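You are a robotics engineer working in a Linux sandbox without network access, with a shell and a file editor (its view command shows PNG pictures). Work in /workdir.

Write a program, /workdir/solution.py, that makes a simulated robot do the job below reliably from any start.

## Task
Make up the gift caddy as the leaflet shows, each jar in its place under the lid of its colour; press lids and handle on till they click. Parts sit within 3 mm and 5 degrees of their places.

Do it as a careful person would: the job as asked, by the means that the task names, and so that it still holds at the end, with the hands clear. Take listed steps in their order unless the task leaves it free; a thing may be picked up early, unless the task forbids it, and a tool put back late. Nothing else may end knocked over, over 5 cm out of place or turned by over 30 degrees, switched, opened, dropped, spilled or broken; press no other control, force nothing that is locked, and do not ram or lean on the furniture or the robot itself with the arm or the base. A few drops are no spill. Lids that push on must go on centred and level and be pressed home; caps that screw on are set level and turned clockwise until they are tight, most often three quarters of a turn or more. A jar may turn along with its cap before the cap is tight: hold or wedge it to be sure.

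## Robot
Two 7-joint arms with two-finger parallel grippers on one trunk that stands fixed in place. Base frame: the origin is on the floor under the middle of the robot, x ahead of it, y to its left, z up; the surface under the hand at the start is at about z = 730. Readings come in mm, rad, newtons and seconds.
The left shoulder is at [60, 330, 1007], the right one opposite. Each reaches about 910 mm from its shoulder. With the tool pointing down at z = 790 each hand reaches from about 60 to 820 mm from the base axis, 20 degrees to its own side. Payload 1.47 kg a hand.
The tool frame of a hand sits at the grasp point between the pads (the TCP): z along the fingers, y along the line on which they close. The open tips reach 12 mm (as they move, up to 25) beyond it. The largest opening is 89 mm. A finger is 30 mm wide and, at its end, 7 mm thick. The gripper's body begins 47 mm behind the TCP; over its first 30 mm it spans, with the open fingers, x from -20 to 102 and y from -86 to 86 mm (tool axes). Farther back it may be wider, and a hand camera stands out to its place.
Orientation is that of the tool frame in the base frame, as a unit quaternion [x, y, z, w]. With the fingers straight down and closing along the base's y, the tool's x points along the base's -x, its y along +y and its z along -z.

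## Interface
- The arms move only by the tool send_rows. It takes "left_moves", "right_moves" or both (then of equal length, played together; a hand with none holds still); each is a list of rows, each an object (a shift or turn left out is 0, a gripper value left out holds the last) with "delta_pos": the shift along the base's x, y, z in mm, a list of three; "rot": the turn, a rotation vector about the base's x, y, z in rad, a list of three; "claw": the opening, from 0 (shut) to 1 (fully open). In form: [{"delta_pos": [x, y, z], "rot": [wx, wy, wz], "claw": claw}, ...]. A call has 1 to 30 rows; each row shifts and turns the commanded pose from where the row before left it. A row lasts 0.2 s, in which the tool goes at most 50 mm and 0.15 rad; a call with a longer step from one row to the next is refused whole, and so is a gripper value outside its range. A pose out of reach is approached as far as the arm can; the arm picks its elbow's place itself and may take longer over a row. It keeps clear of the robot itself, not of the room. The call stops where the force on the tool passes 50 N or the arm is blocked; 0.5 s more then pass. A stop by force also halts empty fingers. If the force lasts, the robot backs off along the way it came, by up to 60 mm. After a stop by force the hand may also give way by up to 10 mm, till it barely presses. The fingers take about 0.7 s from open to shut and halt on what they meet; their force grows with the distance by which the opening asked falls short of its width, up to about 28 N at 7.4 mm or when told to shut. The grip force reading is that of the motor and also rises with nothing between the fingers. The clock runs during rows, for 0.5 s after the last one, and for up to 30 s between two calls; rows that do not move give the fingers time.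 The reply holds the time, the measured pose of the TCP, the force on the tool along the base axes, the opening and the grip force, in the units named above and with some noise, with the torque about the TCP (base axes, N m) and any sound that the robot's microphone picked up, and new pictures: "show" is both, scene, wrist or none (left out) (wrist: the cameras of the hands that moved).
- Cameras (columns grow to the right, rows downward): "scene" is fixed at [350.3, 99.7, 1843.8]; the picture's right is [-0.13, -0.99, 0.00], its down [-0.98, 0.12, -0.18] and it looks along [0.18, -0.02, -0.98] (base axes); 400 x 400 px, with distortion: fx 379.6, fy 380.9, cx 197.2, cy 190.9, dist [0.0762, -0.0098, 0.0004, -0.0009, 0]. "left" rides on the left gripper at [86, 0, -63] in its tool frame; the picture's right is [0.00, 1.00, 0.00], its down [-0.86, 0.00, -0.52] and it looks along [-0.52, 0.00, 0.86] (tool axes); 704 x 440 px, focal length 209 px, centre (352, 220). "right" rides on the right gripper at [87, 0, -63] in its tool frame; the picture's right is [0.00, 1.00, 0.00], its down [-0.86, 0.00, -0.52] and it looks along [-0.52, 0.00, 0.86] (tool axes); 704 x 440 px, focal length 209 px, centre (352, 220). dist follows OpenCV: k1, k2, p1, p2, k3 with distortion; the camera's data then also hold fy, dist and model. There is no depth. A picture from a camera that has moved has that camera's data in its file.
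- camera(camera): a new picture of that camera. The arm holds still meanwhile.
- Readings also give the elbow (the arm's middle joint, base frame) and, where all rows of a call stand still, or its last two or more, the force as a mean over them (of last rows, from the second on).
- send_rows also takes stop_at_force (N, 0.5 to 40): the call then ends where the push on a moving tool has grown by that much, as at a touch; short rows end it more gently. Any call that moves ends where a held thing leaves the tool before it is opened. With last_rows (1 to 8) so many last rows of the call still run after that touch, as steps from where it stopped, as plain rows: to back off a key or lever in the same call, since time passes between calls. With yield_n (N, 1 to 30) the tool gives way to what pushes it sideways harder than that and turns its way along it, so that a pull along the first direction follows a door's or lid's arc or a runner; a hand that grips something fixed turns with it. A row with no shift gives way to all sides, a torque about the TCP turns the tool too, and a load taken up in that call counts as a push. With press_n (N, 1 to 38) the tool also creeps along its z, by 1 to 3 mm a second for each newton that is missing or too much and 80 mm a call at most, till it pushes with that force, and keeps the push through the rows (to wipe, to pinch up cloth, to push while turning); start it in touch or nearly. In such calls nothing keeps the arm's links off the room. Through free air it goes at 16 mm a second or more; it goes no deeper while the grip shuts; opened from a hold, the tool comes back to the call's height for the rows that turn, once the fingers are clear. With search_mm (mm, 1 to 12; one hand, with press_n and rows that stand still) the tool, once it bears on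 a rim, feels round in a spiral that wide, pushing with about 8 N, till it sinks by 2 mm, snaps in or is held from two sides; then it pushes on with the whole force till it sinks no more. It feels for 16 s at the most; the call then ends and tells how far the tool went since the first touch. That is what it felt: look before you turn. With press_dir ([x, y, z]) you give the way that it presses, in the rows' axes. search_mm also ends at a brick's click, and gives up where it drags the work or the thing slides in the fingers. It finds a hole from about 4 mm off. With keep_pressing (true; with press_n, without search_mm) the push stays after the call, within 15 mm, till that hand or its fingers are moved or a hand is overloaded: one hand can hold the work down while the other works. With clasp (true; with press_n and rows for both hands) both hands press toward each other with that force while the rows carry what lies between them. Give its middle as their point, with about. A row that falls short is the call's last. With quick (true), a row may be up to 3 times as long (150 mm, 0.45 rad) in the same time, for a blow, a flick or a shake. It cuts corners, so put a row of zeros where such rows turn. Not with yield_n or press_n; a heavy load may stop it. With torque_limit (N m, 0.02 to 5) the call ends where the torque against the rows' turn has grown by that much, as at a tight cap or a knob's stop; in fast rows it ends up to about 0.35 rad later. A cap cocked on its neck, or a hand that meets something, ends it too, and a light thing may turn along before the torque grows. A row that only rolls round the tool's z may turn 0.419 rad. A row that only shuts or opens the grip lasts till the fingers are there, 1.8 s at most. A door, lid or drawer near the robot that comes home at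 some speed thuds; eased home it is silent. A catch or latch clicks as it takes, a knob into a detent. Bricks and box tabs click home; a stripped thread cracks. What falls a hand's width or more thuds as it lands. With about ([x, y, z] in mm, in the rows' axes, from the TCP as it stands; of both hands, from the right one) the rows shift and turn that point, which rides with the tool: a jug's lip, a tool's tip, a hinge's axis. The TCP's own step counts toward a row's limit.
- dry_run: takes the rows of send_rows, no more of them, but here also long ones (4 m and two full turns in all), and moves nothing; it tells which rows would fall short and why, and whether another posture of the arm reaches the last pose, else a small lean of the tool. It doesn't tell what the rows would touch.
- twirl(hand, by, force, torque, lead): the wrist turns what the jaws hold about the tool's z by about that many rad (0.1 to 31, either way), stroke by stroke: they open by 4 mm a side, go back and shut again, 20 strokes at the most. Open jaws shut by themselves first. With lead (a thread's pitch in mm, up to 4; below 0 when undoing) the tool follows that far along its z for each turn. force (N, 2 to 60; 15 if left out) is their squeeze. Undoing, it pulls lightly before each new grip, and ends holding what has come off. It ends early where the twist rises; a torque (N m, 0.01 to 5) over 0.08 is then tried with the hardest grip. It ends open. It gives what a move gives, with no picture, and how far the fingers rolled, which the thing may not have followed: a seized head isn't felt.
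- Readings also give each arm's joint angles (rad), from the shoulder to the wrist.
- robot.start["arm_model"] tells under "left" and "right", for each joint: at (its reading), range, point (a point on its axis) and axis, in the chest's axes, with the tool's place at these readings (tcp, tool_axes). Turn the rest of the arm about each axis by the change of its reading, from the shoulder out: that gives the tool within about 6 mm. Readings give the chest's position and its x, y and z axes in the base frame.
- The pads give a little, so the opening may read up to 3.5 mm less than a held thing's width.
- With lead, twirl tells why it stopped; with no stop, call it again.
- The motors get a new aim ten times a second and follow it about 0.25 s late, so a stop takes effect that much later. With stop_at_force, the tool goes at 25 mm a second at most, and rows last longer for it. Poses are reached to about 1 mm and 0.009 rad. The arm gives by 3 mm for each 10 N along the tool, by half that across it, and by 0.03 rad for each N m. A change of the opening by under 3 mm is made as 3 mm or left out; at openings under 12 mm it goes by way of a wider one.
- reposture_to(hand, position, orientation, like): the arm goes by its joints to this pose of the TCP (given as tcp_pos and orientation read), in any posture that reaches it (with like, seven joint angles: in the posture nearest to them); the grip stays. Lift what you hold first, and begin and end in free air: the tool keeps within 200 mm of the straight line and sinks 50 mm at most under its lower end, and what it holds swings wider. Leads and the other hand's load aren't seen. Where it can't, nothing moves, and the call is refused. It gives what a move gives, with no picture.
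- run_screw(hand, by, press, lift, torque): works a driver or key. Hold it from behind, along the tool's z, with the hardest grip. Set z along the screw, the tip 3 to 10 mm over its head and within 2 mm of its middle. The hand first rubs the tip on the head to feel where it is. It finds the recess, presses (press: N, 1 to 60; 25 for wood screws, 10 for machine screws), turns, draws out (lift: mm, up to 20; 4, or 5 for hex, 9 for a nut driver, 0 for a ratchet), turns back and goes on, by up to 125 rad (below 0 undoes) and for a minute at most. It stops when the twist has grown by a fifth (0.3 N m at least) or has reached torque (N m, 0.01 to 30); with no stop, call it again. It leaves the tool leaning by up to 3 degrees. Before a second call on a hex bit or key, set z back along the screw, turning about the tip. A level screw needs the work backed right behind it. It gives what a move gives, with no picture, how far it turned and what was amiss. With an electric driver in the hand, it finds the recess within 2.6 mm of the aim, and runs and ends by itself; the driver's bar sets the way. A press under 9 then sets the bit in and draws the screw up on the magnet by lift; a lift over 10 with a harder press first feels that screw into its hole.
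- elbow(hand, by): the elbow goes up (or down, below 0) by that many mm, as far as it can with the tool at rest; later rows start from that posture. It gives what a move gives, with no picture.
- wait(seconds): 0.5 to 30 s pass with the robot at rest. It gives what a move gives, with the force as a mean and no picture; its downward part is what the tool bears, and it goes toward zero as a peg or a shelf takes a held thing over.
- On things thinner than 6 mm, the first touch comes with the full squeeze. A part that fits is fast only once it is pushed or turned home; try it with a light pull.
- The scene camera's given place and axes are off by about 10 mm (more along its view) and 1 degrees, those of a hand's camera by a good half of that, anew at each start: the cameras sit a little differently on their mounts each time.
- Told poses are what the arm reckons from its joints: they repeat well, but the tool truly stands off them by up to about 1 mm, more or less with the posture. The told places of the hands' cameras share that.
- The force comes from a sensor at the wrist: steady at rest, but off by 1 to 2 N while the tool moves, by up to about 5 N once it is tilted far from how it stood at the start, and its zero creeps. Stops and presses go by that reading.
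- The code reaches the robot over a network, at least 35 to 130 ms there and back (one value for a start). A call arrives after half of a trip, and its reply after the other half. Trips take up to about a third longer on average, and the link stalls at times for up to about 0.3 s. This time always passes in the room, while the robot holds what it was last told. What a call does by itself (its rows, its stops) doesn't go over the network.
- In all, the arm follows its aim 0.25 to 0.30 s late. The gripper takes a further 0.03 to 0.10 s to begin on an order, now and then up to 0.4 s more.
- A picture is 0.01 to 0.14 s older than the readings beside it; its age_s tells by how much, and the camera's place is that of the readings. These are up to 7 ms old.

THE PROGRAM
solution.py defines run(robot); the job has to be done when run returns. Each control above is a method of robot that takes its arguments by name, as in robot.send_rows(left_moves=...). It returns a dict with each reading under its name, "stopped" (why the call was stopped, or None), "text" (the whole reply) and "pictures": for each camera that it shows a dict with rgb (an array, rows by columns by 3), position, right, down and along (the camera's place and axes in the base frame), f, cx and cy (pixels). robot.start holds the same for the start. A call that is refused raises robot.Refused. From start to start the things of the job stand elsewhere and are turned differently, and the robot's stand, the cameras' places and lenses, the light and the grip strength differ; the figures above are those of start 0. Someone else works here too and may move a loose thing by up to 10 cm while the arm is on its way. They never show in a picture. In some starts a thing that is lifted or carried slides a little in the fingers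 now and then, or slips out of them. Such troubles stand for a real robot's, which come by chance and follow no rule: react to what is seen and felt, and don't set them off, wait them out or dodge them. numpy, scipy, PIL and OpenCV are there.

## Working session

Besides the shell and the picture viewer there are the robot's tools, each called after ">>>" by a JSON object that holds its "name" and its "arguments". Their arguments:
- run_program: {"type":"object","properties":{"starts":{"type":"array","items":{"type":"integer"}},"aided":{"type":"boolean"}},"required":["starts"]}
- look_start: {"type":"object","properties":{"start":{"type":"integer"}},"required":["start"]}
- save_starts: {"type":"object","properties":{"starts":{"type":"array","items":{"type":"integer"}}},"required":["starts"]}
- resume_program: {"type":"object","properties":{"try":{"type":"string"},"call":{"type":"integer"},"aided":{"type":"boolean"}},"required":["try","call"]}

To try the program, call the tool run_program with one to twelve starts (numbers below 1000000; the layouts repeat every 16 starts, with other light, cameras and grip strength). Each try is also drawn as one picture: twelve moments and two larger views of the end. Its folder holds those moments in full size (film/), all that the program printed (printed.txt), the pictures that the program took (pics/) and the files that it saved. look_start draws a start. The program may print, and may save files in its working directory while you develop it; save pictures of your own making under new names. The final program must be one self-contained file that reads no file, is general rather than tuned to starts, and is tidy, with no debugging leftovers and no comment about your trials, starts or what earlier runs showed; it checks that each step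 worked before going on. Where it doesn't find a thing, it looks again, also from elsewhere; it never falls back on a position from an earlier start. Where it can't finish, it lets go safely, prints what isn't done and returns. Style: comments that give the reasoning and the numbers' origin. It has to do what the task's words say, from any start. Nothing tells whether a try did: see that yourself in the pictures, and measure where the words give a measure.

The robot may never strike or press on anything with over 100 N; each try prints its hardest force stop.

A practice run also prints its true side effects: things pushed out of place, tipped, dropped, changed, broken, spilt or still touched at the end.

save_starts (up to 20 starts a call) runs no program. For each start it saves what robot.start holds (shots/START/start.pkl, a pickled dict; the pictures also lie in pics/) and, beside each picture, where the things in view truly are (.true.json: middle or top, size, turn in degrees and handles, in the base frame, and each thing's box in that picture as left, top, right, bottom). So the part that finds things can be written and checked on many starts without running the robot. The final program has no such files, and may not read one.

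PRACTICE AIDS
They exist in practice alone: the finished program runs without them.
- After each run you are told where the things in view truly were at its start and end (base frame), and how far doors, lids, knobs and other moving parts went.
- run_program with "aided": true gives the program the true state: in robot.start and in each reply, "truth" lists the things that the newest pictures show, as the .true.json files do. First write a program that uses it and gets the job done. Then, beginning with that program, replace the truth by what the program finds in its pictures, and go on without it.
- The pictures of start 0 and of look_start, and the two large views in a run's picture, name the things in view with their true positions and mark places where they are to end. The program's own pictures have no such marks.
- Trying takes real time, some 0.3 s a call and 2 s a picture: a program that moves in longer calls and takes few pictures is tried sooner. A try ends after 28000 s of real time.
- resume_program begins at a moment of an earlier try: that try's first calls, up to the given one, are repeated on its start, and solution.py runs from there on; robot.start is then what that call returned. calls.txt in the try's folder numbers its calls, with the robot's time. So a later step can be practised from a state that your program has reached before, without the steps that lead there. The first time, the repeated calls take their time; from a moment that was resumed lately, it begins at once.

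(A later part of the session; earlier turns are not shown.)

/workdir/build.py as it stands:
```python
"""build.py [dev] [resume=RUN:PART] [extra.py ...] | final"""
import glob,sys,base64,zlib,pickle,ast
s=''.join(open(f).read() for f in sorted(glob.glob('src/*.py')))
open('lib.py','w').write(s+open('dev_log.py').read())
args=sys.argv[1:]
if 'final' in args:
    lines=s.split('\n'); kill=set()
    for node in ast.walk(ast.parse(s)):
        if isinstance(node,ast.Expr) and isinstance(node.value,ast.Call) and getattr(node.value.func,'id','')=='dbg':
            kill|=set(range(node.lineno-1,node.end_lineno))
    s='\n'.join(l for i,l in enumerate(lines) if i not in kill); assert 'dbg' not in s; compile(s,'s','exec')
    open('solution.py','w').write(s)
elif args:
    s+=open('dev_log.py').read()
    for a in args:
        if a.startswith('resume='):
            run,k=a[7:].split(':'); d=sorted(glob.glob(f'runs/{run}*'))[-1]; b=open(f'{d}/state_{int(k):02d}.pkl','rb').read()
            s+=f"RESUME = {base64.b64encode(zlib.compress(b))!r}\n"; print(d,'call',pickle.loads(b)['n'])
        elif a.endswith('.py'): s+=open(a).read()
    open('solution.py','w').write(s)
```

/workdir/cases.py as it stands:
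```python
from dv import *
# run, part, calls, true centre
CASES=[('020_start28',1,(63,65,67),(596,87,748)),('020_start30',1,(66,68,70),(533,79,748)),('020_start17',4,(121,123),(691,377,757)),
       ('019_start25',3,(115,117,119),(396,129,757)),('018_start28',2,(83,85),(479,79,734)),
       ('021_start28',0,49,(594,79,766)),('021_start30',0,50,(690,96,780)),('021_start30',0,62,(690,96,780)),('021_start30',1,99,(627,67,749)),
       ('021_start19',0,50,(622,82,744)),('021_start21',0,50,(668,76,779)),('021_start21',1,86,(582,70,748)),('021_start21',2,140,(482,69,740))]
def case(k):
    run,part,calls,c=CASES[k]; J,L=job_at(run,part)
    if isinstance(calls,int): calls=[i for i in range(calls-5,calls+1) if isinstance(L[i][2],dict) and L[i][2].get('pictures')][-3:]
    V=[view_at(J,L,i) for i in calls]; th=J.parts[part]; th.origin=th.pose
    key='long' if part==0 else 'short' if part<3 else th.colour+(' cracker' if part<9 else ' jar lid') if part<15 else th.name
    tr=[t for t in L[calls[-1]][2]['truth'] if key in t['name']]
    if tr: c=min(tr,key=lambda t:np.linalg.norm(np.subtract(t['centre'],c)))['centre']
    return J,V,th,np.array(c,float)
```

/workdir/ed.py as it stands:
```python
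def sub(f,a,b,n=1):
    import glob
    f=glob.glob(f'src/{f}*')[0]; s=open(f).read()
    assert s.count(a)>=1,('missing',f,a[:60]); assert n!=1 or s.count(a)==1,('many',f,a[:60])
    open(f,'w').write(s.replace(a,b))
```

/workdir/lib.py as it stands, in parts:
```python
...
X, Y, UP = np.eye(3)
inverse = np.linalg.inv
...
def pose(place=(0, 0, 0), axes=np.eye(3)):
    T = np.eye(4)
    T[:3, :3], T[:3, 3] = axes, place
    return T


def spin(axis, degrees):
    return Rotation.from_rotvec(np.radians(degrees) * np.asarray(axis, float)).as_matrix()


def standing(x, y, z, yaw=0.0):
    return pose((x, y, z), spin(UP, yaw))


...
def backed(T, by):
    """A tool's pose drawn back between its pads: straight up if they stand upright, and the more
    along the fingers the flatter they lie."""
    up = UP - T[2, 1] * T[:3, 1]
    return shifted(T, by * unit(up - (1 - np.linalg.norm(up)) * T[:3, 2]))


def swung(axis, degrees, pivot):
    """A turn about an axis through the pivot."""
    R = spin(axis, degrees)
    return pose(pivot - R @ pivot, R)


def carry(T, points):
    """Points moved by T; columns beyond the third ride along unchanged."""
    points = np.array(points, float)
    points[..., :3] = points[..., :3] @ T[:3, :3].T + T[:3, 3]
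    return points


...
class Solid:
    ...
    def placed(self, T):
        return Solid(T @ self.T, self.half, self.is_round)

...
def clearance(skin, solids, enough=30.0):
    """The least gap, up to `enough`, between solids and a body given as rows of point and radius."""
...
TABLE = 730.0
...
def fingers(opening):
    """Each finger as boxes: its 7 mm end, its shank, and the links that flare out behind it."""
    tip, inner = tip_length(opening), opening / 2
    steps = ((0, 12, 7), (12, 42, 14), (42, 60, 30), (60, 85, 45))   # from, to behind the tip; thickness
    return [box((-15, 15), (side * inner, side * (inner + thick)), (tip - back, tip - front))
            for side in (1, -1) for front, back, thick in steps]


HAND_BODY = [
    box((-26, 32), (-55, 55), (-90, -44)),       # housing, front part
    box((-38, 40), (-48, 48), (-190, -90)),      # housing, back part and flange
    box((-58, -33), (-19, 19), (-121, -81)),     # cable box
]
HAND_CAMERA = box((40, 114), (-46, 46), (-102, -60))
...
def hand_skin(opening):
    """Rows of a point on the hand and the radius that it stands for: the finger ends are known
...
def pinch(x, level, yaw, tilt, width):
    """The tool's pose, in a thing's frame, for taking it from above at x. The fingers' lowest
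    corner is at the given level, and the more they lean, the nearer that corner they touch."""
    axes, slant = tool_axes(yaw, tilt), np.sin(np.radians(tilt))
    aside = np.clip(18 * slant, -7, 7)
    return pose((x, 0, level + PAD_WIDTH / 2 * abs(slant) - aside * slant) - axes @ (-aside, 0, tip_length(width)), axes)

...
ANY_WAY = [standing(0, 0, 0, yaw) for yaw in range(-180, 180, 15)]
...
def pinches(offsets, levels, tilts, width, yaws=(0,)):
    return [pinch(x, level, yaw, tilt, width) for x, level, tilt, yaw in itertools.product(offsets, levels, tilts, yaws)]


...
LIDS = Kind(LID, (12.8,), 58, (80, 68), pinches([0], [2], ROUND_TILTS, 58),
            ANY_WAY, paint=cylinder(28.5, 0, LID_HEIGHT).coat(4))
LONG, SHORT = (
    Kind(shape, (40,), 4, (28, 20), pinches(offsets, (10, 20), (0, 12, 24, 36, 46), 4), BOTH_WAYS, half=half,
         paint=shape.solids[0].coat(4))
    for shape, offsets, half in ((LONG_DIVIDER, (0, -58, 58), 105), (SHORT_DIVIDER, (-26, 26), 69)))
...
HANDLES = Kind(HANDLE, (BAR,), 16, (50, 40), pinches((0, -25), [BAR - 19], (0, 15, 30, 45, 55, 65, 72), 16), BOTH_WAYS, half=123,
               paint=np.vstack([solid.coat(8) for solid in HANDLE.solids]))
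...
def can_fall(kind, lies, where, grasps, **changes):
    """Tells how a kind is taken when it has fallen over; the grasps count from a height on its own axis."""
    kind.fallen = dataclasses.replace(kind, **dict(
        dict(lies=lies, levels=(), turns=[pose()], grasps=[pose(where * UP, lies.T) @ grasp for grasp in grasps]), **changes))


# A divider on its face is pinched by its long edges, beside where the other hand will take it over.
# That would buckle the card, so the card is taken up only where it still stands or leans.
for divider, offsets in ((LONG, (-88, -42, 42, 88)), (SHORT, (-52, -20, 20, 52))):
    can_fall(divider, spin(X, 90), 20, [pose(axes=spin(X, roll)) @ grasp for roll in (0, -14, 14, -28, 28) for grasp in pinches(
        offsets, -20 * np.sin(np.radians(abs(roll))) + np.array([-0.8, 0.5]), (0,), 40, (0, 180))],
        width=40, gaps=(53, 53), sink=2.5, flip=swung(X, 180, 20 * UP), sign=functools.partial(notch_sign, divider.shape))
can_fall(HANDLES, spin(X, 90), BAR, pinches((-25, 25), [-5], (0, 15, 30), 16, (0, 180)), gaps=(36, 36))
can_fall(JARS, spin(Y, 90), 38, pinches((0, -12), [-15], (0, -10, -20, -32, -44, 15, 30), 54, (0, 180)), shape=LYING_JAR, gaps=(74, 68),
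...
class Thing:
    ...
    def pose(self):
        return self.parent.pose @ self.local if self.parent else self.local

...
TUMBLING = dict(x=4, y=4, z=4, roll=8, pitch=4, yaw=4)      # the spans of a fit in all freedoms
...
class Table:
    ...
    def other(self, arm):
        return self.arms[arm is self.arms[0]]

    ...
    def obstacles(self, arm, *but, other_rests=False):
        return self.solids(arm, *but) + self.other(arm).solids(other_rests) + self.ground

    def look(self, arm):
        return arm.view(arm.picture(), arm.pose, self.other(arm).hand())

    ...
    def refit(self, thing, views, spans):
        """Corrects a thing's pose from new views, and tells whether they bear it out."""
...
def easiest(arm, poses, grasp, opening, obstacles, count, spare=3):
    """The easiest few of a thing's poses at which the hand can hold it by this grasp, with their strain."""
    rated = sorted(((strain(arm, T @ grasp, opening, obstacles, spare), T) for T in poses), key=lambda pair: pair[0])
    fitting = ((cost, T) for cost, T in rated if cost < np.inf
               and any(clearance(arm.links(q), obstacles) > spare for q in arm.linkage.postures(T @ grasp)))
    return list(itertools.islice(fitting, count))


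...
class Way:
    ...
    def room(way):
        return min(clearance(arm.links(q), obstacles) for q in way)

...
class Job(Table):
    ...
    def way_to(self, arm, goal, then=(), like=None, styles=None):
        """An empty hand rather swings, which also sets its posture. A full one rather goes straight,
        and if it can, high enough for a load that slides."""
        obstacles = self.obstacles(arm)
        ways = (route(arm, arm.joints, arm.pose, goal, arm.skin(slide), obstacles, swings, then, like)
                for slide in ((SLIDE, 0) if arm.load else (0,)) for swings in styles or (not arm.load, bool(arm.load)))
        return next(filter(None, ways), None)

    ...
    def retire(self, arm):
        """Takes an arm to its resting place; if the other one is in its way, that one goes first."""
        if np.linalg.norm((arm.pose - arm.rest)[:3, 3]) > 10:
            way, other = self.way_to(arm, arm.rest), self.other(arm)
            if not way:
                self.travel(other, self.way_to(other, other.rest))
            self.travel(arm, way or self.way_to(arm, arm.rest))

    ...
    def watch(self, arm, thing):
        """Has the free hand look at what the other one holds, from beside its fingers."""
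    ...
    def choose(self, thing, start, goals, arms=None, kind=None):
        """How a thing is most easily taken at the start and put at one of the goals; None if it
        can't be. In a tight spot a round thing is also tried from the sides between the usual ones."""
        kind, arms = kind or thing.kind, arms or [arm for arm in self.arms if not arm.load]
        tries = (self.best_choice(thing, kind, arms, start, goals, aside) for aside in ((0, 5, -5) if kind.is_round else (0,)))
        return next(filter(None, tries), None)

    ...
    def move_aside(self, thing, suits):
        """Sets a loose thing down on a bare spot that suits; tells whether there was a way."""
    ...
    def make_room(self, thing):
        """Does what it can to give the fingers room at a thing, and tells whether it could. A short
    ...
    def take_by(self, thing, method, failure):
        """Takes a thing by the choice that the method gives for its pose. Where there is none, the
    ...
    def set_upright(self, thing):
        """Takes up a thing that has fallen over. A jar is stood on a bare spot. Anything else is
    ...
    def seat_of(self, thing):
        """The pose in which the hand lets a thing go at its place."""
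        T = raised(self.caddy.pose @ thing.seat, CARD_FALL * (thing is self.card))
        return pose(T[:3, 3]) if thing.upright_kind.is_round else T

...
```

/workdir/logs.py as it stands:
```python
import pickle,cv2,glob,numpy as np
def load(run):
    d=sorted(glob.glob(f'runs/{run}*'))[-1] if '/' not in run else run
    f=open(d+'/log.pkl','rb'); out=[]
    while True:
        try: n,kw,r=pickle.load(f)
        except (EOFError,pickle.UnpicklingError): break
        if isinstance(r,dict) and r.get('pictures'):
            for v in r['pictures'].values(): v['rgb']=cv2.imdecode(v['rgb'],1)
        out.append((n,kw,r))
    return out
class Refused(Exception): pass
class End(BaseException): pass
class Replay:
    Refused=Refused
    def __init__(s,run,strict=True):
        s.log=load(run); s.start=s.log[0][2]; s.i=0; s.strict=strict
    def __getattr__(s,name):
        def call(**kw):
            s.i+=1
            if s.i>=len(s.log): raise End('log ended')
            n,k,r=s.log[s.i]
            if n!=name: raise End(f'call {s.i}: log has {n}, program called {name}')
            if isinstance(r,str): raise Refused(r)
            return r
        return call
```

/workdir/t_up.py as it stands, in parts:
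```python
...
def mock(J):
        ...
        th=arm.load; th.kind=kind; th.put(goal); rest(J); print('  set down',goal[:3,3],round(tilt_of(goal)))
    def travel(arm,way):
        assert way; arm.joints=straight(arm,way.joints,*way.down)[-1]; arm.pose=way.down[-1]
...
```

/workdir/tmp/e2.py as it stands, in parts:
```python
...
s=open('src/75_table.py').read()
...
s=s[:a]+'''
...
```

```bash
cd /workdir && cat > tmp/e5.py <<'E'
from ed import sub
sub('90','''        goals = [standing(x, y, TABLE + 170) @ turn for x, y in ((480, 0), (480, 90), (540, 40))
                 for turn in ([pose()] if thing.kind.is_round else ANY_WAY[::2])]
        givers = [arm for arm in self.arms if self.choose(thing, goals[0], [self.seat_of(thing)], [self.other(arm)], thing.upright_kind)]
        choice = self.take_by(thing, lambda start: givers and self.choose(thing, start, goals, givers), failure)
        self.travel(choice.arm, self.way_to(choice.arm, choice.goal @ inverse(thing.local)))
        views = [self.look(choice.arm)] + self.watch(self.other(choice.arm), thing)
        self.refit(thing, views, dict(x=4, y=4, z=4, roll=8, pitch=4, yaw=3))

    def fetch(self, thing):
        """Takes a thing so that it can go to its place."""
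        if thing.kind is not thing.upright_kind and not thing.parent:
            self.set_upright(thing)
        self.take_by(thing, lambda start: self.choose(thing, start, [self.seat_of(thing)], kind=thing.upright_kind),
                     f"no hand can take the {thing.name} to its place")
''','''        goals = MEETINGS[::12] if thing.kind.is_round else MEETINGS
        givers = [arm for arm in self.arms if self.to_place(thing, goals[0], [self.other(arm)])]
        self.take_by(thing, lambda start: givers and self.choose(thing, start, goals, givers), failure)

    def offer(self, thing):
        """Holds a thing upright in mid-air so that the other hand can take it, and has that one look."""
        giver, grasp = thing.parent, inverse(thing.local)
        self.retire(self.other(giver))
        for _, goal in easiest(giver, MEETINGS, grasp, thing.kind.width, self.obstacles(giver), 12):
            way = self.way_to(giver, goal @ grasp)
            if way:
                self.travel(giver, way)
                if self.to_place(thing, thing.pose):
                    break
        self.refit(thing, [self.look(giver)] + self.watch(self.other(giver), thing), TUMBLING)

    def to_place(self, thing, start, arms=None):
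        return self.choose(thing, start, [self.seat_of(thing)], arms, thing.upright_kind)

    def fetch(self, thing):
        """Takes a thing so that it can go to its place."""
        if thing.kind is not thing.upright_kind and not thing.parent:
            self.set_upright(thing)
        if thing.parent in self.arms:
            self.offer(thing)
        self.take_by(thing, functools.partial(self.to_place, thing), f"no hand can take the {thing.name} to its place")
''')
sub('90','''            if not (self.move_aside(thing, method) or self.make_room(thing)):''','''            if thing.parent in self.arms or not (self.move_aside(thing, method) or self.make_room(thing)):''')
sub('90','''        """Takes up a thing that has fallen over. A jar is stood on a bare spot. Anything else is
        held upright in mid-air, for the other hand to take it over."""''','''        """Takes up a thing that has fallen over. A jar is stood on a bare spot. Anything else stays
        in the hand, for the other one to take it over."""''')
sub('80','''SHOVE = 75.0''','''# Where one hand can hold a thing for the other to take: between the shoulders, above all else.
MEETINGS = [standing(x, y, TABLE + 170) @ turn for x, y in ((480, 0), (480, 90), (540, 40)) for turn in ANY_WAY[::2]]
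SHOVE = 75.0''')
E
PYTHONPATH=. python tmp/e5.py; python build.py; sed -i 's/def travel(arm,way):/def travel(arm,way):\n        print("  travel",arm.side,way.down[-1][:3,3])/' t_up.py; (python t_up.py 8 0 1 > tmp/o1 2>&1 & python t_up.py 4 11 12 > tmp/o2 2>&1; wait); cat tmp/o1 tmp/o2 | cut -c1-160; python build.py dev
```

```text
8 021_start30 first short divider 49
  travel left [642.2 156.3 813.3]
  found [597.5  -4.5 733.7]
  take first short divider right at [605.4 -25.8 761.9] lean 13 grasp [-20.   13.4  27.1] [ 0.  -0.5  0.9] -> [480.  90. 900.] 60 4s
  travel right [458.4  79.4 927.1]
  travel right [458.4 -10.6 927.1]
  travel right [518.4  29.4 927.1]
  travel right [466.6  70.  927.1]
  travel right [466.6 -20.  927.1]
  travel right [526.6  20.  927.1]
  travel right [478.4  66.  927.1]
  travel right [478.4 -24.  927.1]
  travel right [538.4  16.  927.1]
  travel right [490.6 -21.6 927.1]
  travel right [550.6  18.4 927.1]
  FAIL no hand can take the first short divider to its place
  6s
0 020_start28 first short divider 89
  take first short divider left at [591.  106.7 770.4] lean 1 grasp [20.  23.3 20. ] [ 0.  0. -1.] -> [480.  90. 900.] 150 3s
  travel left [451.   79.8 920. ]
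  take first short divider right at [510.2  72.6 938.9] lean 36 grasp [-34.9   0.   38.9] [-0. -1.  0.] -> [740.6 121.3 736. ] -6 4s
  put first short divider
  4s
1 020_start30 first short divider 88
  take second short divider left at [509.6 106.6 778.8] lean 0 grasp [-26.    0.   44.8] [ 0. -1.  0.] -> [727.8  88.1 736. ] -15 7s
  put second short divider
  take first short divider right at [532.5  99.4 772.8] lean 2 grasp [-20.   24.6  20. ] [ 0.  0. -1.] -> [540.  40. 900.] -150 9s
  travel right [569.6  28.7 920. ]
  take first short divider left at [516.2  26.3 937.3] lean 12 grasp [-27.5   0.   37.3] [-0. -1.  0.] -> [746.7 157.5 736. ] -15 10s
  put first short divider
  10s
4 018_start28 second short divider 94
  take second short divider right at [476.9  98.6 758.9] lean 4 grasp [-20.   24.6  20. ] [ 0.  0. -1.] -> [540.  40. 900.] -150 2s
  travel right [569.6  28.7 920. ]
  take second short divider left at [516.2  26.3 937.3] lean 12 grasp [-27.5   0.   37.3] [-0. -1.  0.] -> [732.5  51.9 736. ] -5 3s
  put second short divider
  3s
11 021_start21 first short divider 90
  take first short divider left at [580.2  89.4 772.1] lean 0 grasp [20.  24.6 20. ] [ 0.  0. -1.] -> [480.  90. 900.] 150 2s
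  travel left [450.4  78.7 920. ]
  take first short divider right at [505.7  75.2 938.7] lean 24 grasp [-29.7   0.   38.7] [-0. -1.  0.] -> [713.  115.1 736. ] 0 3s
  put first short divider
  3s
12 021_start21 second short divider 110
  take second short divider right at [479.4  89.  758.9] lean 6 grasp [-20.   19.1  15.2] [ 0.  -0.2 -1. ] -> [540.  40. 900.] -180 2s
  travel right [560.   20.9 915.2]
  take second short divider left at [514.   40.  934.8] lean 0 grasp [-26.    0.   34.8] [ 0. -1.  0.] -> [710.1  44.2 736. ] 1 3s
  put second short divider
  3s
```

```bash
cd /workdir && cat > t_tmp.py <<'E'
from dv import *
for kind in (SHORT,LONG,HANDLES,LIDS):
    f=kind.fallen; print(len(f.grasps))
    for g in f.grasps[::1 if kind in (HANDLES,LIDS) else 1]:
        if kind in (SHORT,LONG) and (g[0,3]<0 or f.grasps.index is None): continue
        hand=[s.placed(g) for s in fingers(f.width)+HAND_BODY+[HAND_CAMERA]]
        ok=[sum(min(clearance(carry(backed(t@u,h),hand_skin(kind.gaps[0])),hand) for h in(0,15,45))>1.2 for t in kind.turns) for u in kind.grasps]
        print(g[:3,3].round(),g[:3,0].round(1),g[:3,2].round(1),''.join(str(min(9,o)) for o in ok))
E
python t_tmp.py | awk 'NR<=41 && (NR%4==2||NR%4==3) || NR>82' | cut -c1-120
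```

```text
[20. 23. 20.] [1. 0. 0.] [ 0. -1. -0.] 01111111111000010000
[20. 23. 20.] [-1.  0. -0.] [ 0. -1. -0.] 01111111111000010000
[52. 23. 20.] [1. 0. 0.] [ 0. -1. -0.] 11111111111110011100
[52. 23. 20.] [-1.  0. -0.] [ 0. -1. -0.] 11111111111110011100
[20. 18. 16.] [1. 0. 0.] [ 0.  -1.   0.2] 11111111111100011100
[20. 18. 16.] [-1. -0. -0.] [ 0.  -1.   0.2] 11111111111100011100
[52. 18. 16.] [1. 0. 0.] [ 0.  -1.   0.2] 11111111111111011110
[52. 18. 16.] [-1. -0. -0.] [ 0.  -1.   0.2] 11111111111111011110
[20. 18. 24.] [1. 0. 0.] [ 0.  -1.  -0.2] 00111011110000000000
[20. 18. 24.] [-1.  0. -0.] [ 0.  -1.  -0.2] 00111011110000000000
[52. 18. 24.] [1. 0. 0.] [ 0.  -1.  -0.2] 01111111111100011000
[52. 18. 24.] [-1.  0. -0.] [ 0.  -1.  -0.2] 01111111111100011000
[20. 12. 13.] [1. 0. 0.] [ 0.  -0.9  0.5] 11111111111110011110
[20. 12. 13.] [-1. -0. -0.] [ 0.  -0.9  0.5] 11111111111110011110
[52. 12. 13.] [1. 0. 0.] [ 0.  -0.9  0.5] 11111111111111011111
[52. 12. 13.] [-1. -0. -0.] [ 0.  -0.9  0.5] 11111111111111011111
[20. 12. 27.] [1. 0. 0.] [ 0.  -0.9 -0.5] 00111001110000000000
[20. 12. 27.] [-1.  0. -0.] [ 0.  -0.9 -0.5] 00000000000000000000
[52. 12. 27.] [1. 0. 0.] [ 0.  -0.9 -0.5] 00111011111000011000
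[52. 12. 27.] [-1.  0. -0.] [ 0.  -0.9 -0.5] 00000000000000000000
12
[-25.  20. 136.] [1. 0. 0.] [ 0. -1. -0.] 00000110111111
[-25.  20. 136.] [-1.  0. -0.] [ 0. -1. -0.] 00000110111111
[-27.  23. 136.] [1.  0.3 0. ] [ 0.3 -1.  -0. ] 00001111111111
[-23.  23. 136.] [-1.   0.3 -0. ] [-0.3 -1.  -0. ] 00000000111111
[-32.  24. 136.] [0.9 0.5 0. ] [ 0.5 -0.9 -0. ] 00001111111111
[-18.  24. 136.] [-0.9  0.5  0. ] [-0.5 -0.9 -0. ] 00000000001001
[ 25.  20. 136.] [1. 0. 0.] [ 0. -1. -0.] 00000110111111
[ 25.  20. 136.] [-1.  0. -0.] [ 0. -1. -0.] 00000110111111
[ 23.  23. 136.] [1.  0.3 0. ] [ 0.3 -1.  -0. ] 00000000111111
[ 27.  23. 136.] [-1.   0.3 -0. ] [-0.3 -1.  -0. ] 00001111111111
[ 18.  24. 136.] [0.9 0.5 0. ] [ 0.5 -0.9 -0. ] 00000000001001
[ 32.  24. 136.] [-0.9  0.5  0. ] [-0.5 -0.9 -0. ] 00001111111111
3
[ -8.   0. -14.] [ 0.8  0.  -0.6] [0.6 0.  0.8] 99999999999
[-12.   0. -13.] [ 0.6  0.  -0.8] [0.8 0.  0.6] 99999999999
[-16.   0. -11.] [ 0.5  0.  -0.9] [0.9 0.  0.5] 99999999999
```

```bash
cd /workdir && cat > tmp/e5.py <<'E'
from ed import sub
sub('65','''# A divider on its face is pinched by its long edges, beside where the other hand will take it over.
# That would buckle the card, so the card is taken up only where it still stands or leans.
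for divider, offsets in ((LONG, (-88, -42, 42, 88)), (SHORT, (-52, -20, 20, 52))):
    can_fall(divider, spin(X, 90), 20, [pose(axes=spin(X, roll)) @ grasp for roll in (0, -14, 14, -28, 28) for grasp in pinches(
        offsets, -20 * np.sin(np.radians(abs(roll))) + np.array([-0.8, 0.5]), (0,), 40, (0, 180))],
        width=40, gaps=(53, 53), sink=2.5, flip=swung(X, 180, 20 * UP), sign=functools.partial(notch_sign, divider.shape))
''','''def edge_pinches(inner, outer):
    """Grasps across a divider's long edges, beside where the other hand will take it over. They are
    also rolled, for one that lies aslant; toward its top edge only at an end and with the camera
    outward, or the other hand would find no room."""
    return [pose(axes=spin(X, roll)) @ pinch(x, level - 20 * np.sin(np.radians(abs(roll))), yaw, 0, 40)
            for roll, level in itertools.product((0, -14, 14, -28, 28), (-0.8, 0.5))
            for x, yaw in itertools.product((-outer, -inner, inner, outer), (0, 180))
            if roll <= 0 or x == (-outer if yaw else outer)]


# An edge pinch would buckle the card, so the card is taken up only where it still stands or leans.
for divider, offsets in ((LONG, (42, 88)), (SHORT, (20, 52))):
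    can_fall(divider, spin(X, 90), 20, edge_pinches(*offsets), width=40, gaps=(53, 53), sink=2.5,
             flip=swung(X, 180, 20 * UP), sign=functools.partial(notch_sign, divider.shape))
''')
E
PYTHONPATH=. python tmp/e5.py; python build.py;  (python t_up.py 8 > tmp/o1 2>&1 & python t_up.py 9 > tmp/o2 2>&1; wait); cat tmp/o1 tmp/o2 | cut -c1-160; python build.py dev
```

```text
8 021_start30 first short divider 49
  travel left [642.2 156.3 813.3]
  found [597.5  -4.5 733.7]
  take first short divider right at [599.6 -57.3 762.4] lean 13 grasp [-52.   13.4  27.1] [ 0.   0.5 -0.9] -> [480.   0. 900.] -150 3s
  travel right [531.7  14.4 927.1]
  take first short divider left at [456.2 -13.7 947.3] lean 12 grasp [-27.5   0.   47.3] [-0. -1.  0.] -> [745.3 155.3 736. ] -15 4s
  put first short divider
  4s
9 021_start19 long divider 57
  take green jar left at [579.  251.9 794.1] lean 0 grasp [ 0.   0.  64.1] [ 0. -1.  0.] -> [580. 330. 730.] 0 8s
  set down [580. 330. 730.] 0
  travel left [621.  -45.9 811.9]
  found [606.4 156.3 734.4]
  take long divider left at [622.7 244.1 760.5] lean 5 grasp [88.  13.4 27.1] [ 0.  -0.5  0.9] -> [480.  90. 900.] -30 9s
  travel left [562.9  57.6 927.1]
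  take long divider right at [468.8  96.5 938. ] lean 46 grasp [-13.   0.  38.] [-0. -1.  0.] -> [717.7  95.8 736. ] 89 11s
  put long divider
  11s
```

>>> {"name": "run_program", "arguments": {"starts": [17,28,30,25,16,20,29,32], "aided": true}}

```text
start 17: the program ran to its end; ended at 842 s after 416 calls; force stops 0; side effects: none; picture: runs/022_start17/film.png
truly, at the start (base frame, mm): gift caddy middle [732.0, 98.0, 753.0], turned -100.0 degrees; long divider middle [590.0, 80.0, 754.0], turned -90.0 degrees; short divider middle [510.0, 80.0, 754.0], turned -90.0 degrees; short divider middle [550.0, 80.0, 754.0], turned -90.0 degrees; red cracker jar middle [879.0, 427.0, 765.0], turned 43.0 degrees; yellow cracker jar middle [732.0, 437.0, 765.0], turned -165.0 degrees; green cracker jar middle [565.0, 259.0, 765.0], turned -34.0 degrees; pink cracker jar middle [427.0, 251.0, 765.0], turned 176.0 degrees; blue cracker jar middle [623.0, 368.0, 765.0], turned 138.0 degrees; orange cracker jar middle [523.0, 385.0, 765.0], turned -31.0 degrees; gift card middle [810.0, 325.0, 768.0], turned -90.0 degrees; red jar lid middle [464.0, -176.0, 737.0], turned -158.0 degrees; yellow jar lid middle [583.0, -216.0, 737.0], turned 41.0 degrees; green jar lid middle [423.0, 170.0, 737.0], turned -13.0 degrees; pink jar lid middle [442.0, 78.0, 737.0], turned -85.0 degrees; blue jar lid middle [622.0, -111.0, 737.0], turned 149.0 degrees
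truly, at the end (base frame, mm): gift caddy middle [731.0, 102.0, 753.0], turned -100.0 degrees; long divider middle [735.0, 102.0, 756.0], turned -100.0 degrees; short divider middle [729.0, 66.0, 756.0], turned -10.0 degrees; short divider middle [742.0, 137.0, 756.0], turned -10.0 degrees; red cracker jar middle [783.0, 166.0, 771.0], turned 42.0 degrees; yellow cracker jar middle [771.0, 96.0, 771.0], turned 135.0 degrees; green cracker jar middle [759.0, 25.0, 771.0], turned -49.0 degrees; pink cracker jar middle [712.0, 179.0, 771.0], turned -179.0 degrees; blue cracker jar middle [700.0, 108.0, 771.0], turned -69.0 degrees; orange cracker jar middle [688.0, 38.0, 771.0], turned -77.0 degrees; gift card middle [658.0, 116.0, 768.0], turned -100.0 degrees; red jar lid middle [783.0, 166.0, 803.0], turned -129.0 degrees; yellow jar lid middle [771.0, 96.0, 803.0], turned 55.0 degrees; green jar lid middle [759.0, 25.0, 803.0], turned -28.0 degrees; pink jar lid middle [712.0, 179.0, 803.0], turned -70.0 degrees; blue jar lid middle [700.0, 108.0, 803.0], turned 149.0 degrees
44 t103 TROUBLE the caddy has been moved
45 t104 find again caddy
157 t371 TROUBLE the pink jar has been moved
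157 t371 find again pink jar
180 t421    [stop] stopped in row 9 (left hand): the held thing left the tool; the commanded pose is now the measured one
180 t421    [heard] thud
180 t421 TROUBLE the blue jar slipped out of the fingers
180 t421 find again blue jar
416 t842 cpu 120

start 28: the program ran to its end; ended at 899 s after 437 calls; force stops 0; side effects: none; picture: runs/022_start28/film.png
truly, at the start (base frame, mm): gift caddy middle [733.0, 85.0, 753.0], turned -96.0 degrees; long divider middle [590.0, 80.0, 754.0], turned -90.0 degrees; short divider middle [510.0, 80.0, 754.0], turned -90.0 degrees; short divider middle [550.0, 80.0, 754.0], turned -90.0 degrees; red cracker jar middle [712.0, 303.0, 765.0], turned -167.0 degrees; yellow cracker jar middle [450.0, 312.0, 765.0], turned -145.0 degrees; green cracker jar middle [784.0, 411.0, 765.0], turned 126.0 degrees; pink cracker jar middle [530.0, 210.0, 765.0], turned 67.0 degrees; blue cracker jar middle [574.0, 298.0, 765.0], turned -85.0 degrees; orange cracker jar middle [621.0, 405.0, 765.0], turned -119.0 degrees; gift card middle [810.0, 325.0, 768.0], turned -90.0 degrees; red jar lid middle [372.0, 31.0, 737.0], turned 52.0 degrees; yellow jar lid middle [737.0, -133.0, 737.0], turned 112.0 degrees; green jar lid middle [563.0, -89.0, 737.0], turned -108.0 degrees; pink jar lid middle [433.0, -116.0, 737.0], turned -53.0 degrees; blue jar lid middle [645.0, -146.0, 737.0], turned -91.0 degrees
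truly, at the end (base frame, mm): gift caddy middle [731.0, 87.0, 753.0], turned -96.0 degrees; long divider middle [736.0, 86.0, 756.0], turned -96.0 degrees; short divider middle [732.0, 51.0, 756.0], turned -5.0 degrees; short divider middle [740.0, 122.0, 756.0], turned -6.0 degrees; red cracker jar middle [779.0, 154.0, 771.0], turned 178.0 degrees; yellow cracker jar middle [772.0, 83.0, 771.0], turned -146.0 degrees; green cracker jar middle [765.0, 11.0, 771.0], turned 97.0 degrees; pink cracker jar middle [708.0, 162.0, 771.0], turned 61.0 degrees; blue cracker jar middle [700.0, 91.0, 771.0], turned -131.0 degrees; orange cracker jar middle [692.0, 19.0, 771.0], turned -133.0 degrees; gift card middle [657.0, 94.0, 768.0], turned -96.0 degrees; red jar lid middle [779.0, 154.0, 803.0], turned 82.0 degrees; yellow jar lid middle [772.0, 83.0, 803.0], turned 128.0 degrees; green jar lid middle [765.0, 11.0, 803.0], turned -107.0 degrees; pink jar lid middle [708.0, 162.0, 803.0], turned -53.0 degrees; blue jar lid middle [700.0, 91.0, 803.0], turned -93.0 degrees
113 t245    [stop] stopped in row 6 (left hand): the held thing left the tool; the commanded pose is now the measured one
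113 t245 TROUBLE the yellow jar slipped out of the fingers
113 t245 find again yellow jar
175 t384 TROUBLE the pink jar has been moved
175 t384 find again pink jar
394 t783    [stop] stopped in row 5 (right hand): the held thing left the tool; the commanded pose is now the measured one
394 t783 TROUBLE the handle slipped out of the fingers
394 t783 find again handle
398 t793    [heard] thud
Stopped: can't find the handle. Not in place: handle.
437 t899 cpu 112

start 30: the program ran to its end; ended at 698 s after 368 calls; force stops 0; side effects: none; picture: runs/022_start30/film.png
truly, at the start (base frame, mm): gift caddy middle [733.0, 122.0, 753.0], turned -105.0 degrees; long divider middle [590.0, 80.0, 754.0], turned -90.0 degrees; short divider middle [510.0, 80.0, 754.0], turned -90.0 degrees; short divider middle [550.0, 80.0, 754.0], turned -90.0 degrees; red cracker jar middle [573.0, 292.0, 765.0], turned 87.0 degrees; yellow cracker jar middle [536.0, 431.0, 765.0], turned -161.0 degrees; green cracker jar middle [754.0, 421.0, 765.0], turned 136.0 degrees; pink cracker jar middle [411.0, 224.0, 765.0], turned 113.0 degrees; blue cracker jar middle [656.0, 367.0, 765.0], turned 68.0 degrees; orange cracker jar middle [445.0, 325.0, 765.0], turned 159.0 degrees; gift card middle [810.0, 325.0, 768.0], turned -90.0 degrees; red jar lid middle [396.0, -126.0, 737.0], turned -172.0 degrees; yellow jar lid middle [721.0, -210.0, 737.0], turned -84.0 degrees; green jar lid middle [426.0, 43.0, 737.0], turned 0.0 degrees; pink jar lid middle [781.0, -111.0, 737.0], turned -133.0 degrees; blue jar lid middle [885.0, -198.0, 737.0], turned -55.0 degrees
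truly, at the end (base frame, mm): gift caddy middle [731.0, 124.0, 753.0], turned -105.0 degrees; long divider middle [735.0, 123.0, 756.0], turned -105.0 degrees; short divider middle [726.0, 88.0, 756.0], turned -15.0 degrees; short divider middle [745.0, 157.0, 756.0], turned -15.0 degrees; red cracker jar middle [788.0, 184.0, 771.0], turned 73.0 degrees; yellow cracker jar middle [770.0, 114.0, 771.0], turned -147.0 degrees; green cracker jar middle [753.0, 45.0, 771.0], turned 136.0 degrees; pink cracker jar middle [719.0, 202.0, 771.0], turned 110.0 degrees; blue cracker jar middle [701.0, 133.0, 771.0], turned 97.0 degrees; orange cracker jar middle [681.0, 63.0, 771.0], turned 129.0 degrees; gift card middle [659.0, 144.0, 768.0], turned -105.0 degrees; red jar lid middle [788.0, 184.0, 803.0], turned -142.0 degrees; yellow jar lid middle [770.0, 114.0, 803.0], turned -24.0 degrees; green jar lid middle [753.0, 45.0, 803.0], turned -15.0 degrees; pink jar lid middle [719.0, 202.0, 803.0], turned -103.0 degrees; blue jar lid middle [701.0, 133.0, 803.0], turned -25.0 degrees
368 t698 cpu 58

start 25: the program ran to its end; ended at 304 s after 144 calls; force stops 0; side effects: none; picture: runs/022_start25/film.png
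truly, at the start (base frame, mm): gift caddy middle [737.0, 179.0, 753.0], turned -97.0 degrees; long divider middle [590.0, 180.0, 754.0], turned -90.0 degrees; short divider middle [510.0, 180.0, 754.0], turned -90.0 degrees; short divider middle [550.0, 180.0, 754.0], turned -90.0 degrees; red cracker jar middle [397.0, 261.0, 765.0], turned 0.0 degrees; yellow cracker jar middle [710.0, 534.0, 765.0], turned 124.0 degrees; green cracker jar middle [859.0, 512.0, 765.0], turned 79.0 degrees; pink cracker jar middle [577.0, 481.0, 765.0], turned 89.0 degrees; blue cracker jar middle [520.0, 363.0, 765.0], turned -21.0 degrees; orange cracker jar middle [689.0, 382.0, 765.0], turned -6.0 degrees; gift card middle [810.0, 425.0, 768.0], turned -90.0 degrees; red jar lid middle [563.0, -35.0, 737.0], turned 126.0 degrees; yellow jar lid middle [827.0, -58.0, 737.0], turned 18.0 degrees; green jar lid middle [537.0, 58.0, 737.0], turned -107.0 degrees; pink jar lid middle [370.0, 106.0, 737.0], turned 13.0 degrees; blue jar lid middle [695.0, -24.0, 737.0], turned -94.0 degrees
truly, at the end (base frame, mm): gift caddy middle [733.0, 181.0, 753.0], turned -97.0 degrees; long divider middle [737.0, 180.0, 756.0], turned -97.0 degrees; short divider middle [733.0, 144.0, 756.0], turned -6.0 degrees; short divider middle [742.0, 216.0, 756.0], turned -7.0 degrees; red cracker jar middle [780.0, 247.0, 771.0], turned 24.0 degrees; yellow cracker jar middle [762.0, 537.0, 765.0], turned 124.0 degrees; green cracker jar middle [611.0, 329.0, 765.0], turned 79.0 degrees; pink cracker jar middle [577.0, 481.0, 765.0], turned 89.0 degrees; blue cracker jar middle [520.0, 363.0, 765.0], turned -21.0 degrees; orange cracker jar middle [689.0, 382.0, 765.0], turned -6.0 degrees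; gift card middle [810.0, 425.0, 768.0], turned -90.0 degrees; red jar lid middle [563.0, -35.0, 737.0], turned 126.0 degrees; yellow jar lid middle [827.0, -58.0, 737.0], turned 18.0 degrees; green jar lid middle [537.0, 58.0, 737.0], turned -107.0 degrees; pink jar lid middle [370.0, 106.0, 737.0], turned 13.0 degrees; blue jar lid middle [695.0, -24.0, 737.0], turned -94.0 degrees
117 t253 TROUBLE the fingers missed the yellow jar
121 t258 TROUBLE the yellow jar has been moved
121 t258 find again yellow jar
140 t299 TROUBLE no hand can set the yellow jar upright
Stopped: no hand can set the yellow jar upright. Not in place: yellow jar, green jar, pink jar, blue jar, orange jar, red lid, yellow lid, green lid, pink lid, blue lid, orange lid, card, handle.
144 t304 cpu 35

start 16: the program ran to its end; ended at 712 s after 381 calls; force stops 0; side effects: none; picture: runs/022_start16/film.png
truly, at the start (base frame, mm): gift caddy middle [716.0, 80.0, 753.0], turned -90.0 degrees; long divider middle [590.0, 80.0, 754.0], turned -90.0 degrees; short divider middle [510.0, 80.0, 754.0], turned -90.0 degrees; short divider middle [550.0, 80.0, 754.0], turned -90.0 degrees; red cracker jar middle [742.0, 268.0, 765.0], turned 173.0 degrees; yellow cracker jar middle [538.0, 293.0, 765.0], turned -156.0 degrees; green cracker jar middle [659.0, 391.0, 765.0], turned 43.0 degrees; pink cracker jar middle [633.0, 262.0, 765.0], turned 178.0 degrees; blue cracker jar middle [431.0, 234.0, 765.0], turned -166.0 degrees; orange cracker jar middle [491.0, 425.0, 765.0], turned -156.0 degrees; gift card middle [810.0, 325.0, 768.0], turned -90.0 degrees; red jar lid middle [449.0, -240.0, 737.0], turned -152.0 degrees; yellow jar lid middle [844.0, -209.0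, 737.0], turned 31.0 degrees; green jar lid middle [594.0, -104.0, 737.0], turned -96.0 degrees; pink jar lid middle [408.0, -28.0, 737.0], turned 45.0 degrees; blue jar lid middle [723.0, -121.0, 737.0], turned -73.0 degrees
truly, at the end (base frame, mm): gift caddy middle [714.0, 83.0, 753.0], turned -90.0 degrees; long divider middle [718.0, 83.0, 756.0], turned -90.0 degrees; short divider middle [719.0, 47.0, 756.0], turned 0.0 degrees; short divider middle [719.0, 119.0, 756.0], turned 0.0 degrees; red cracker jar middle [754.0, 154.0, 771.0], turned 172.0 degrees; yellow cracker jar middle [755.0, 84.0, 771.0], turned 158.0 degrees; green cracker jar middle [754.0, 10.0, 771.0], turned -4.0 degrees; pink cracker jar middle [683.0, 155.0, 771.0], turned 177.0 degrees; blue cracker jar middle [683.0, 85.0, 771.0], turned 163.0 degrees; orange cracker jar middle [682.0, 12.0, 771.0], turned 142.0 degrees; gift card middle [638.0, 83.0, 768.0], turned -90.0 degrees; red jar lid middle [754.0, 154.0, 803.0], turned -123.0 degrees; yellow jar lid middle [755.0, 84.0, 803.0], turned 105.0 degrees; green jar lid middle [754.0, 10.0, 803.0], turned -97.0 degrees; pink jar lid middle [683.0, 155.0, 803.0], turned 44.0 degrees; blue jar lid middle [683.0, 85.0, 803.0], turned -41.0 degrees
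381 t712 cpu 63

start 20: the program ran to its end; ended at 163 s after 64 calls; force stops 0; side effects: none; picture: runs/022_start20/film.png
truly, at the start (base frame, mm): gift caddy middle [720.0, 28.0, 753.0], turned -90.0 degrees; long divider middle [590.0, 30.0, 754.0], turned -90.0 degrees; short divider middle [510.0, 30.0, 754.0], turned -90.0 degrees; short divider middle [550.0, 30.0, 754.0], turned -90.0 degrees; red cracker jar middle [747.0, 245.0, 765.0], turned 90.0 degrees; yellow cracker jar middle [650.0, 224.0, 765.0], turned -166.0 degrees; green cracker jar middle [694.0, 361.0, 765.0], turned 23.0 degrees; pink cracker jar middle [420.0, 126.0, 765.0], turned -140.0 degrees; blue cracker jar middle [603.0, 333.0, 765.0], turned 117.0 degrees; orange cracker jar middle [457.0, 234.0, 765.0], turned 142.0 degrees; gift card middle [810.0, 275.0, 768.0], turned -90.0 degrees; red jar lid middle [429.0, 14.0, 737.0], turned 160.0 degrees; yellow jar lid middle [760.0, -206.0, 737.0], turned -22.0 degrees; green jar lid middle [516.0, -142.0, 737.0], turned -119.0 degrees; pink jar lid middle [341.0, -133.0, 737.0], turned -175.0 degrees; blue jar lid middle [672.0, -172.0, 737.0], turned 78.0 degrees
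truly, at the end (base frame, mm): gift caddy middle [720.0, 28.0, 753.0], turned -90.0 degrees; long divider middle [590.0, 30.0, 754.0], turned -90.0 degrees; short divider middle [510.0, 30.0, 754.0], turned -90.0 degrees; short divider middle [550.0, 30.0, 754.0], turned -90.0 degrees; red cracker jar middle [747.0, 245.0, 765.0], turned 90.0 degrees; yellow cracker jar middle [650.0, 224.0, 765.0], turned -166.0 degrees; green cracker jar middle [694.0, 361.0, 765.0], turned 23.0 degrees; pink cracker jar middle [420.0, 126.0, 765.0], turned -140.0 degrees; blue cracker jar middle [603.0, 333.0, 765.0], turned 117.0 degrees; orange cracker jar middle [457.0, 234.0, 765.0], turned 142.0 degrees; gift card middle [810.0, 275.0, 768.0], turned -90.0 degrees; red jar lid middle [429.0, 14.0, 737.0], turned 160.0 degrees; yellow jar lid middle [760.0, -206.0, 737.0], turned -22.0 degrees; green jar lid middle [516.0, -142.0, 737.0], turned -119.0 degrees; pink jar lid middle [341.0, -133.0, 737.0], turned -175.0 degrees; blue jar lid middle [672.0, -172.0, 737.0], turned 78.0 degrees
Stopped: can't find the card. Not in place: long divider, first short divider, second short divider, red jar, yellow jar, green jar, pink jar, blue jar, orange jar, red lid, yellow lid, green lid, pink lid, blue lid, orange lid, card, handle.
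64 t138 cpu 44

start 29: the program ran to its end; ended at 769 s after 401 calls; force stops 0; side effects: none; picture: runs/022_start29/film.png
truly, at the start (base frame, mm): gift caddy middle [738.0, 155.0, 753.0], turned -97.0 degrees; long divider middle [590.0, 130.0, 754.0], turned -90.0 degrees; short divider middle [510.0, 130.0, 754.0], turned -90.0 degrees; short divider middle [550.0, 130.0, 754.0], turned -90.0 degrees; red cracker jar middle [746.0, 390.0, 765.0], turned -150.0 degrees; yellow cracker jar middle [653.0, 508.0, 765.0], turned -56.0 degrees; green cracker jar middle [893.0, 452.0, 765.0], turned 14.0 degrees; pink cracker jar middle [495.0, 448.0, 765.0], turned 44.0 degrees; blue cracker jar middle [658.0, 350.0, 765.0], turned 74.0 degrees; orange cracker jar middle [452.0, 248.0, 765.0], turned -175.0 degrees; gift card middle [810.0, 375.0, 768.0], turned -90.0 degrees; red jar lid middle [717.0, -40.0, 737.0], turned 14.0 degrees; yellow jar lid middle [783.0, -158.0, 737.0], turned 165.0 degrees; green jar lid middle [612.0, -153.0, 737.0], turned -109.0 degrees; pink jar lid middle [386.0, -52.0, 737.0], turned 114.0 degrees; blue jar lid middle [600.0, -311.0, 737.0], turned -88.0 degrees
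truly, at the end (base frame, mm): gift caddy middle [736.0, 160.0, 753.0], turned -98.0 degrees; long divider middle [740.0, 159.0, 756.0], turned -98.0 degrees; short divider middle [736.0, 124.0, 756.0], turned -8.0 degrees; short divider middle [746.0, 195.0, 756.0], turned -9.0 degrees; red cracker jar middle [787.0, 225.0, 771.0], turned -152.0 degrees; yellow cracker jar middle [776.0, 155.0, 771.0], turned -120.0 degrees; green cracker jar middle [765.0, 83.0, 771.0], turned 13.0 degrees; pink cracker jar middle [723.0, 241.0, 771.0], turned 41.0 degrees; blue cracker jar middle [705.0, 166.0, 771.0], turned 30.0 degrees; orange cracker jar middle [694.0, 93.0, 771.0], turned 137.0 degrees; gift card middle [663.0, 171.0, 768.0], turned -98.0 degrees; red jar lid middle [787.0, 225.0, 803.0], turned 39.0 degrees; yellow jar lid middle [776.0, 155.0, 803.0], turned -137.0 degrees; green jar lid middle [765.0, 83.0, 803.0], turned -80.0 degrees; pink jar lid middle [723.0, 241.0, 803.0], turned 110.0 degrees; blue jar lid middle [705.0, 166.0, 803.0], turned 1.0 degrees
401 t769 cpu 63

start 32: the program ran to its end; ended at 661 s after 345 calls; force stops 0; side effects: none; picture: runs/022_start32/film.png
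truly, at the start (base frame, mm): gift caddy middle [716.0, 80.0, 753.0], turned -90.0 degrees; long divider middle [590.0, 80.0, 754.0], turned -90.0 degrees; short divider middle [510.0, 80.0, 754.0], turned -90.0 degrees; short divider middle [550.0, 80.0, 754.0], turned -90.0 degrees; red cracker jar middle [742.0, 268.0, 765.0], turned 173.0 degrees; yellow cracker jar middle [538.0, 293.0, 765.0], turned -156.0 degrees; green cracker jar middle [659.0, 391.0, 765.0], turned 43.0 degrees; pink cracker jar middle [633.0, 262.0, 765.0], turned 178.0 degrees; blue cracker jar middle [431.0, 234.0, 765.0], turned -166.0 degrees; orange cracker jar middle [491.0, 425.0, 765.0], turned -156.0 degrees; gift card middle [810.0, 325.0, 768.0], turned -90.0 degrees; red jar lid middle [449.0, -240.0, 737.0], turned -152.0 degrees; yellow jar lid middle [844.0, -209.0, 737.0], turned 31.0 degrees; green jar lid middle [594.0, -104.0, 737.0], turned -96.0 degrees; pink jar lid middle [408.0, -28.0, 737.0], turned 45.0 degrees; blue jar lid middle [723.0, -121.0, 737.0], turned -73.0 degrees
truly, at the end (base frame, mm): gift caddy middle [713.0, 84.0, 753.0], turned -90.0 degrees; long divider middle [717.0, 84.0, 756.0], turned -90.0 degrees; short divider middle [717.0, 48.0, 756.0], turned 0.0 degrees; short divider middle [717.0, 120.0, 756.0], turned -1.0 degrees; red cracker jar middle [753.0, 156.0, 771.0], turned 174.0 degrees; yellow cracker jar middle [752.0, 83.0, 771.0], turned 158.0 degrees; green cracker jar middle [752.0, 12.0, 771.0], turned -4.0 degrees; pink cracker jar middle [681.0, 156.0, 771.0], turned 177.0 degrees; blue cracker jar middle [681.0, 85.0, 771.0], turned 165.0 degrees; orange cracker jar middle [680.0, 12.0, 771.0], turned 143.0 degrees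; gift card middle [638.0, 84.0, 768.0], turned -90.0 degrees; red jar lid middle [753.0, 156.0, 803.0], turned -123.0 degrees; yellow jar lid middle [752.0, 83.0, 803.0], turned 105.0 degrees; green jar lid middle [752.0, 12.0, 803.0], turned -97.0 degrees; pink jar lid middle [681.0, 156.0, 803.0], turned 44.0 degrees; blue jar lid middle [681.0, 85.0, 803.0], turned -43.0 degrees
345 t661 cpu 64
```

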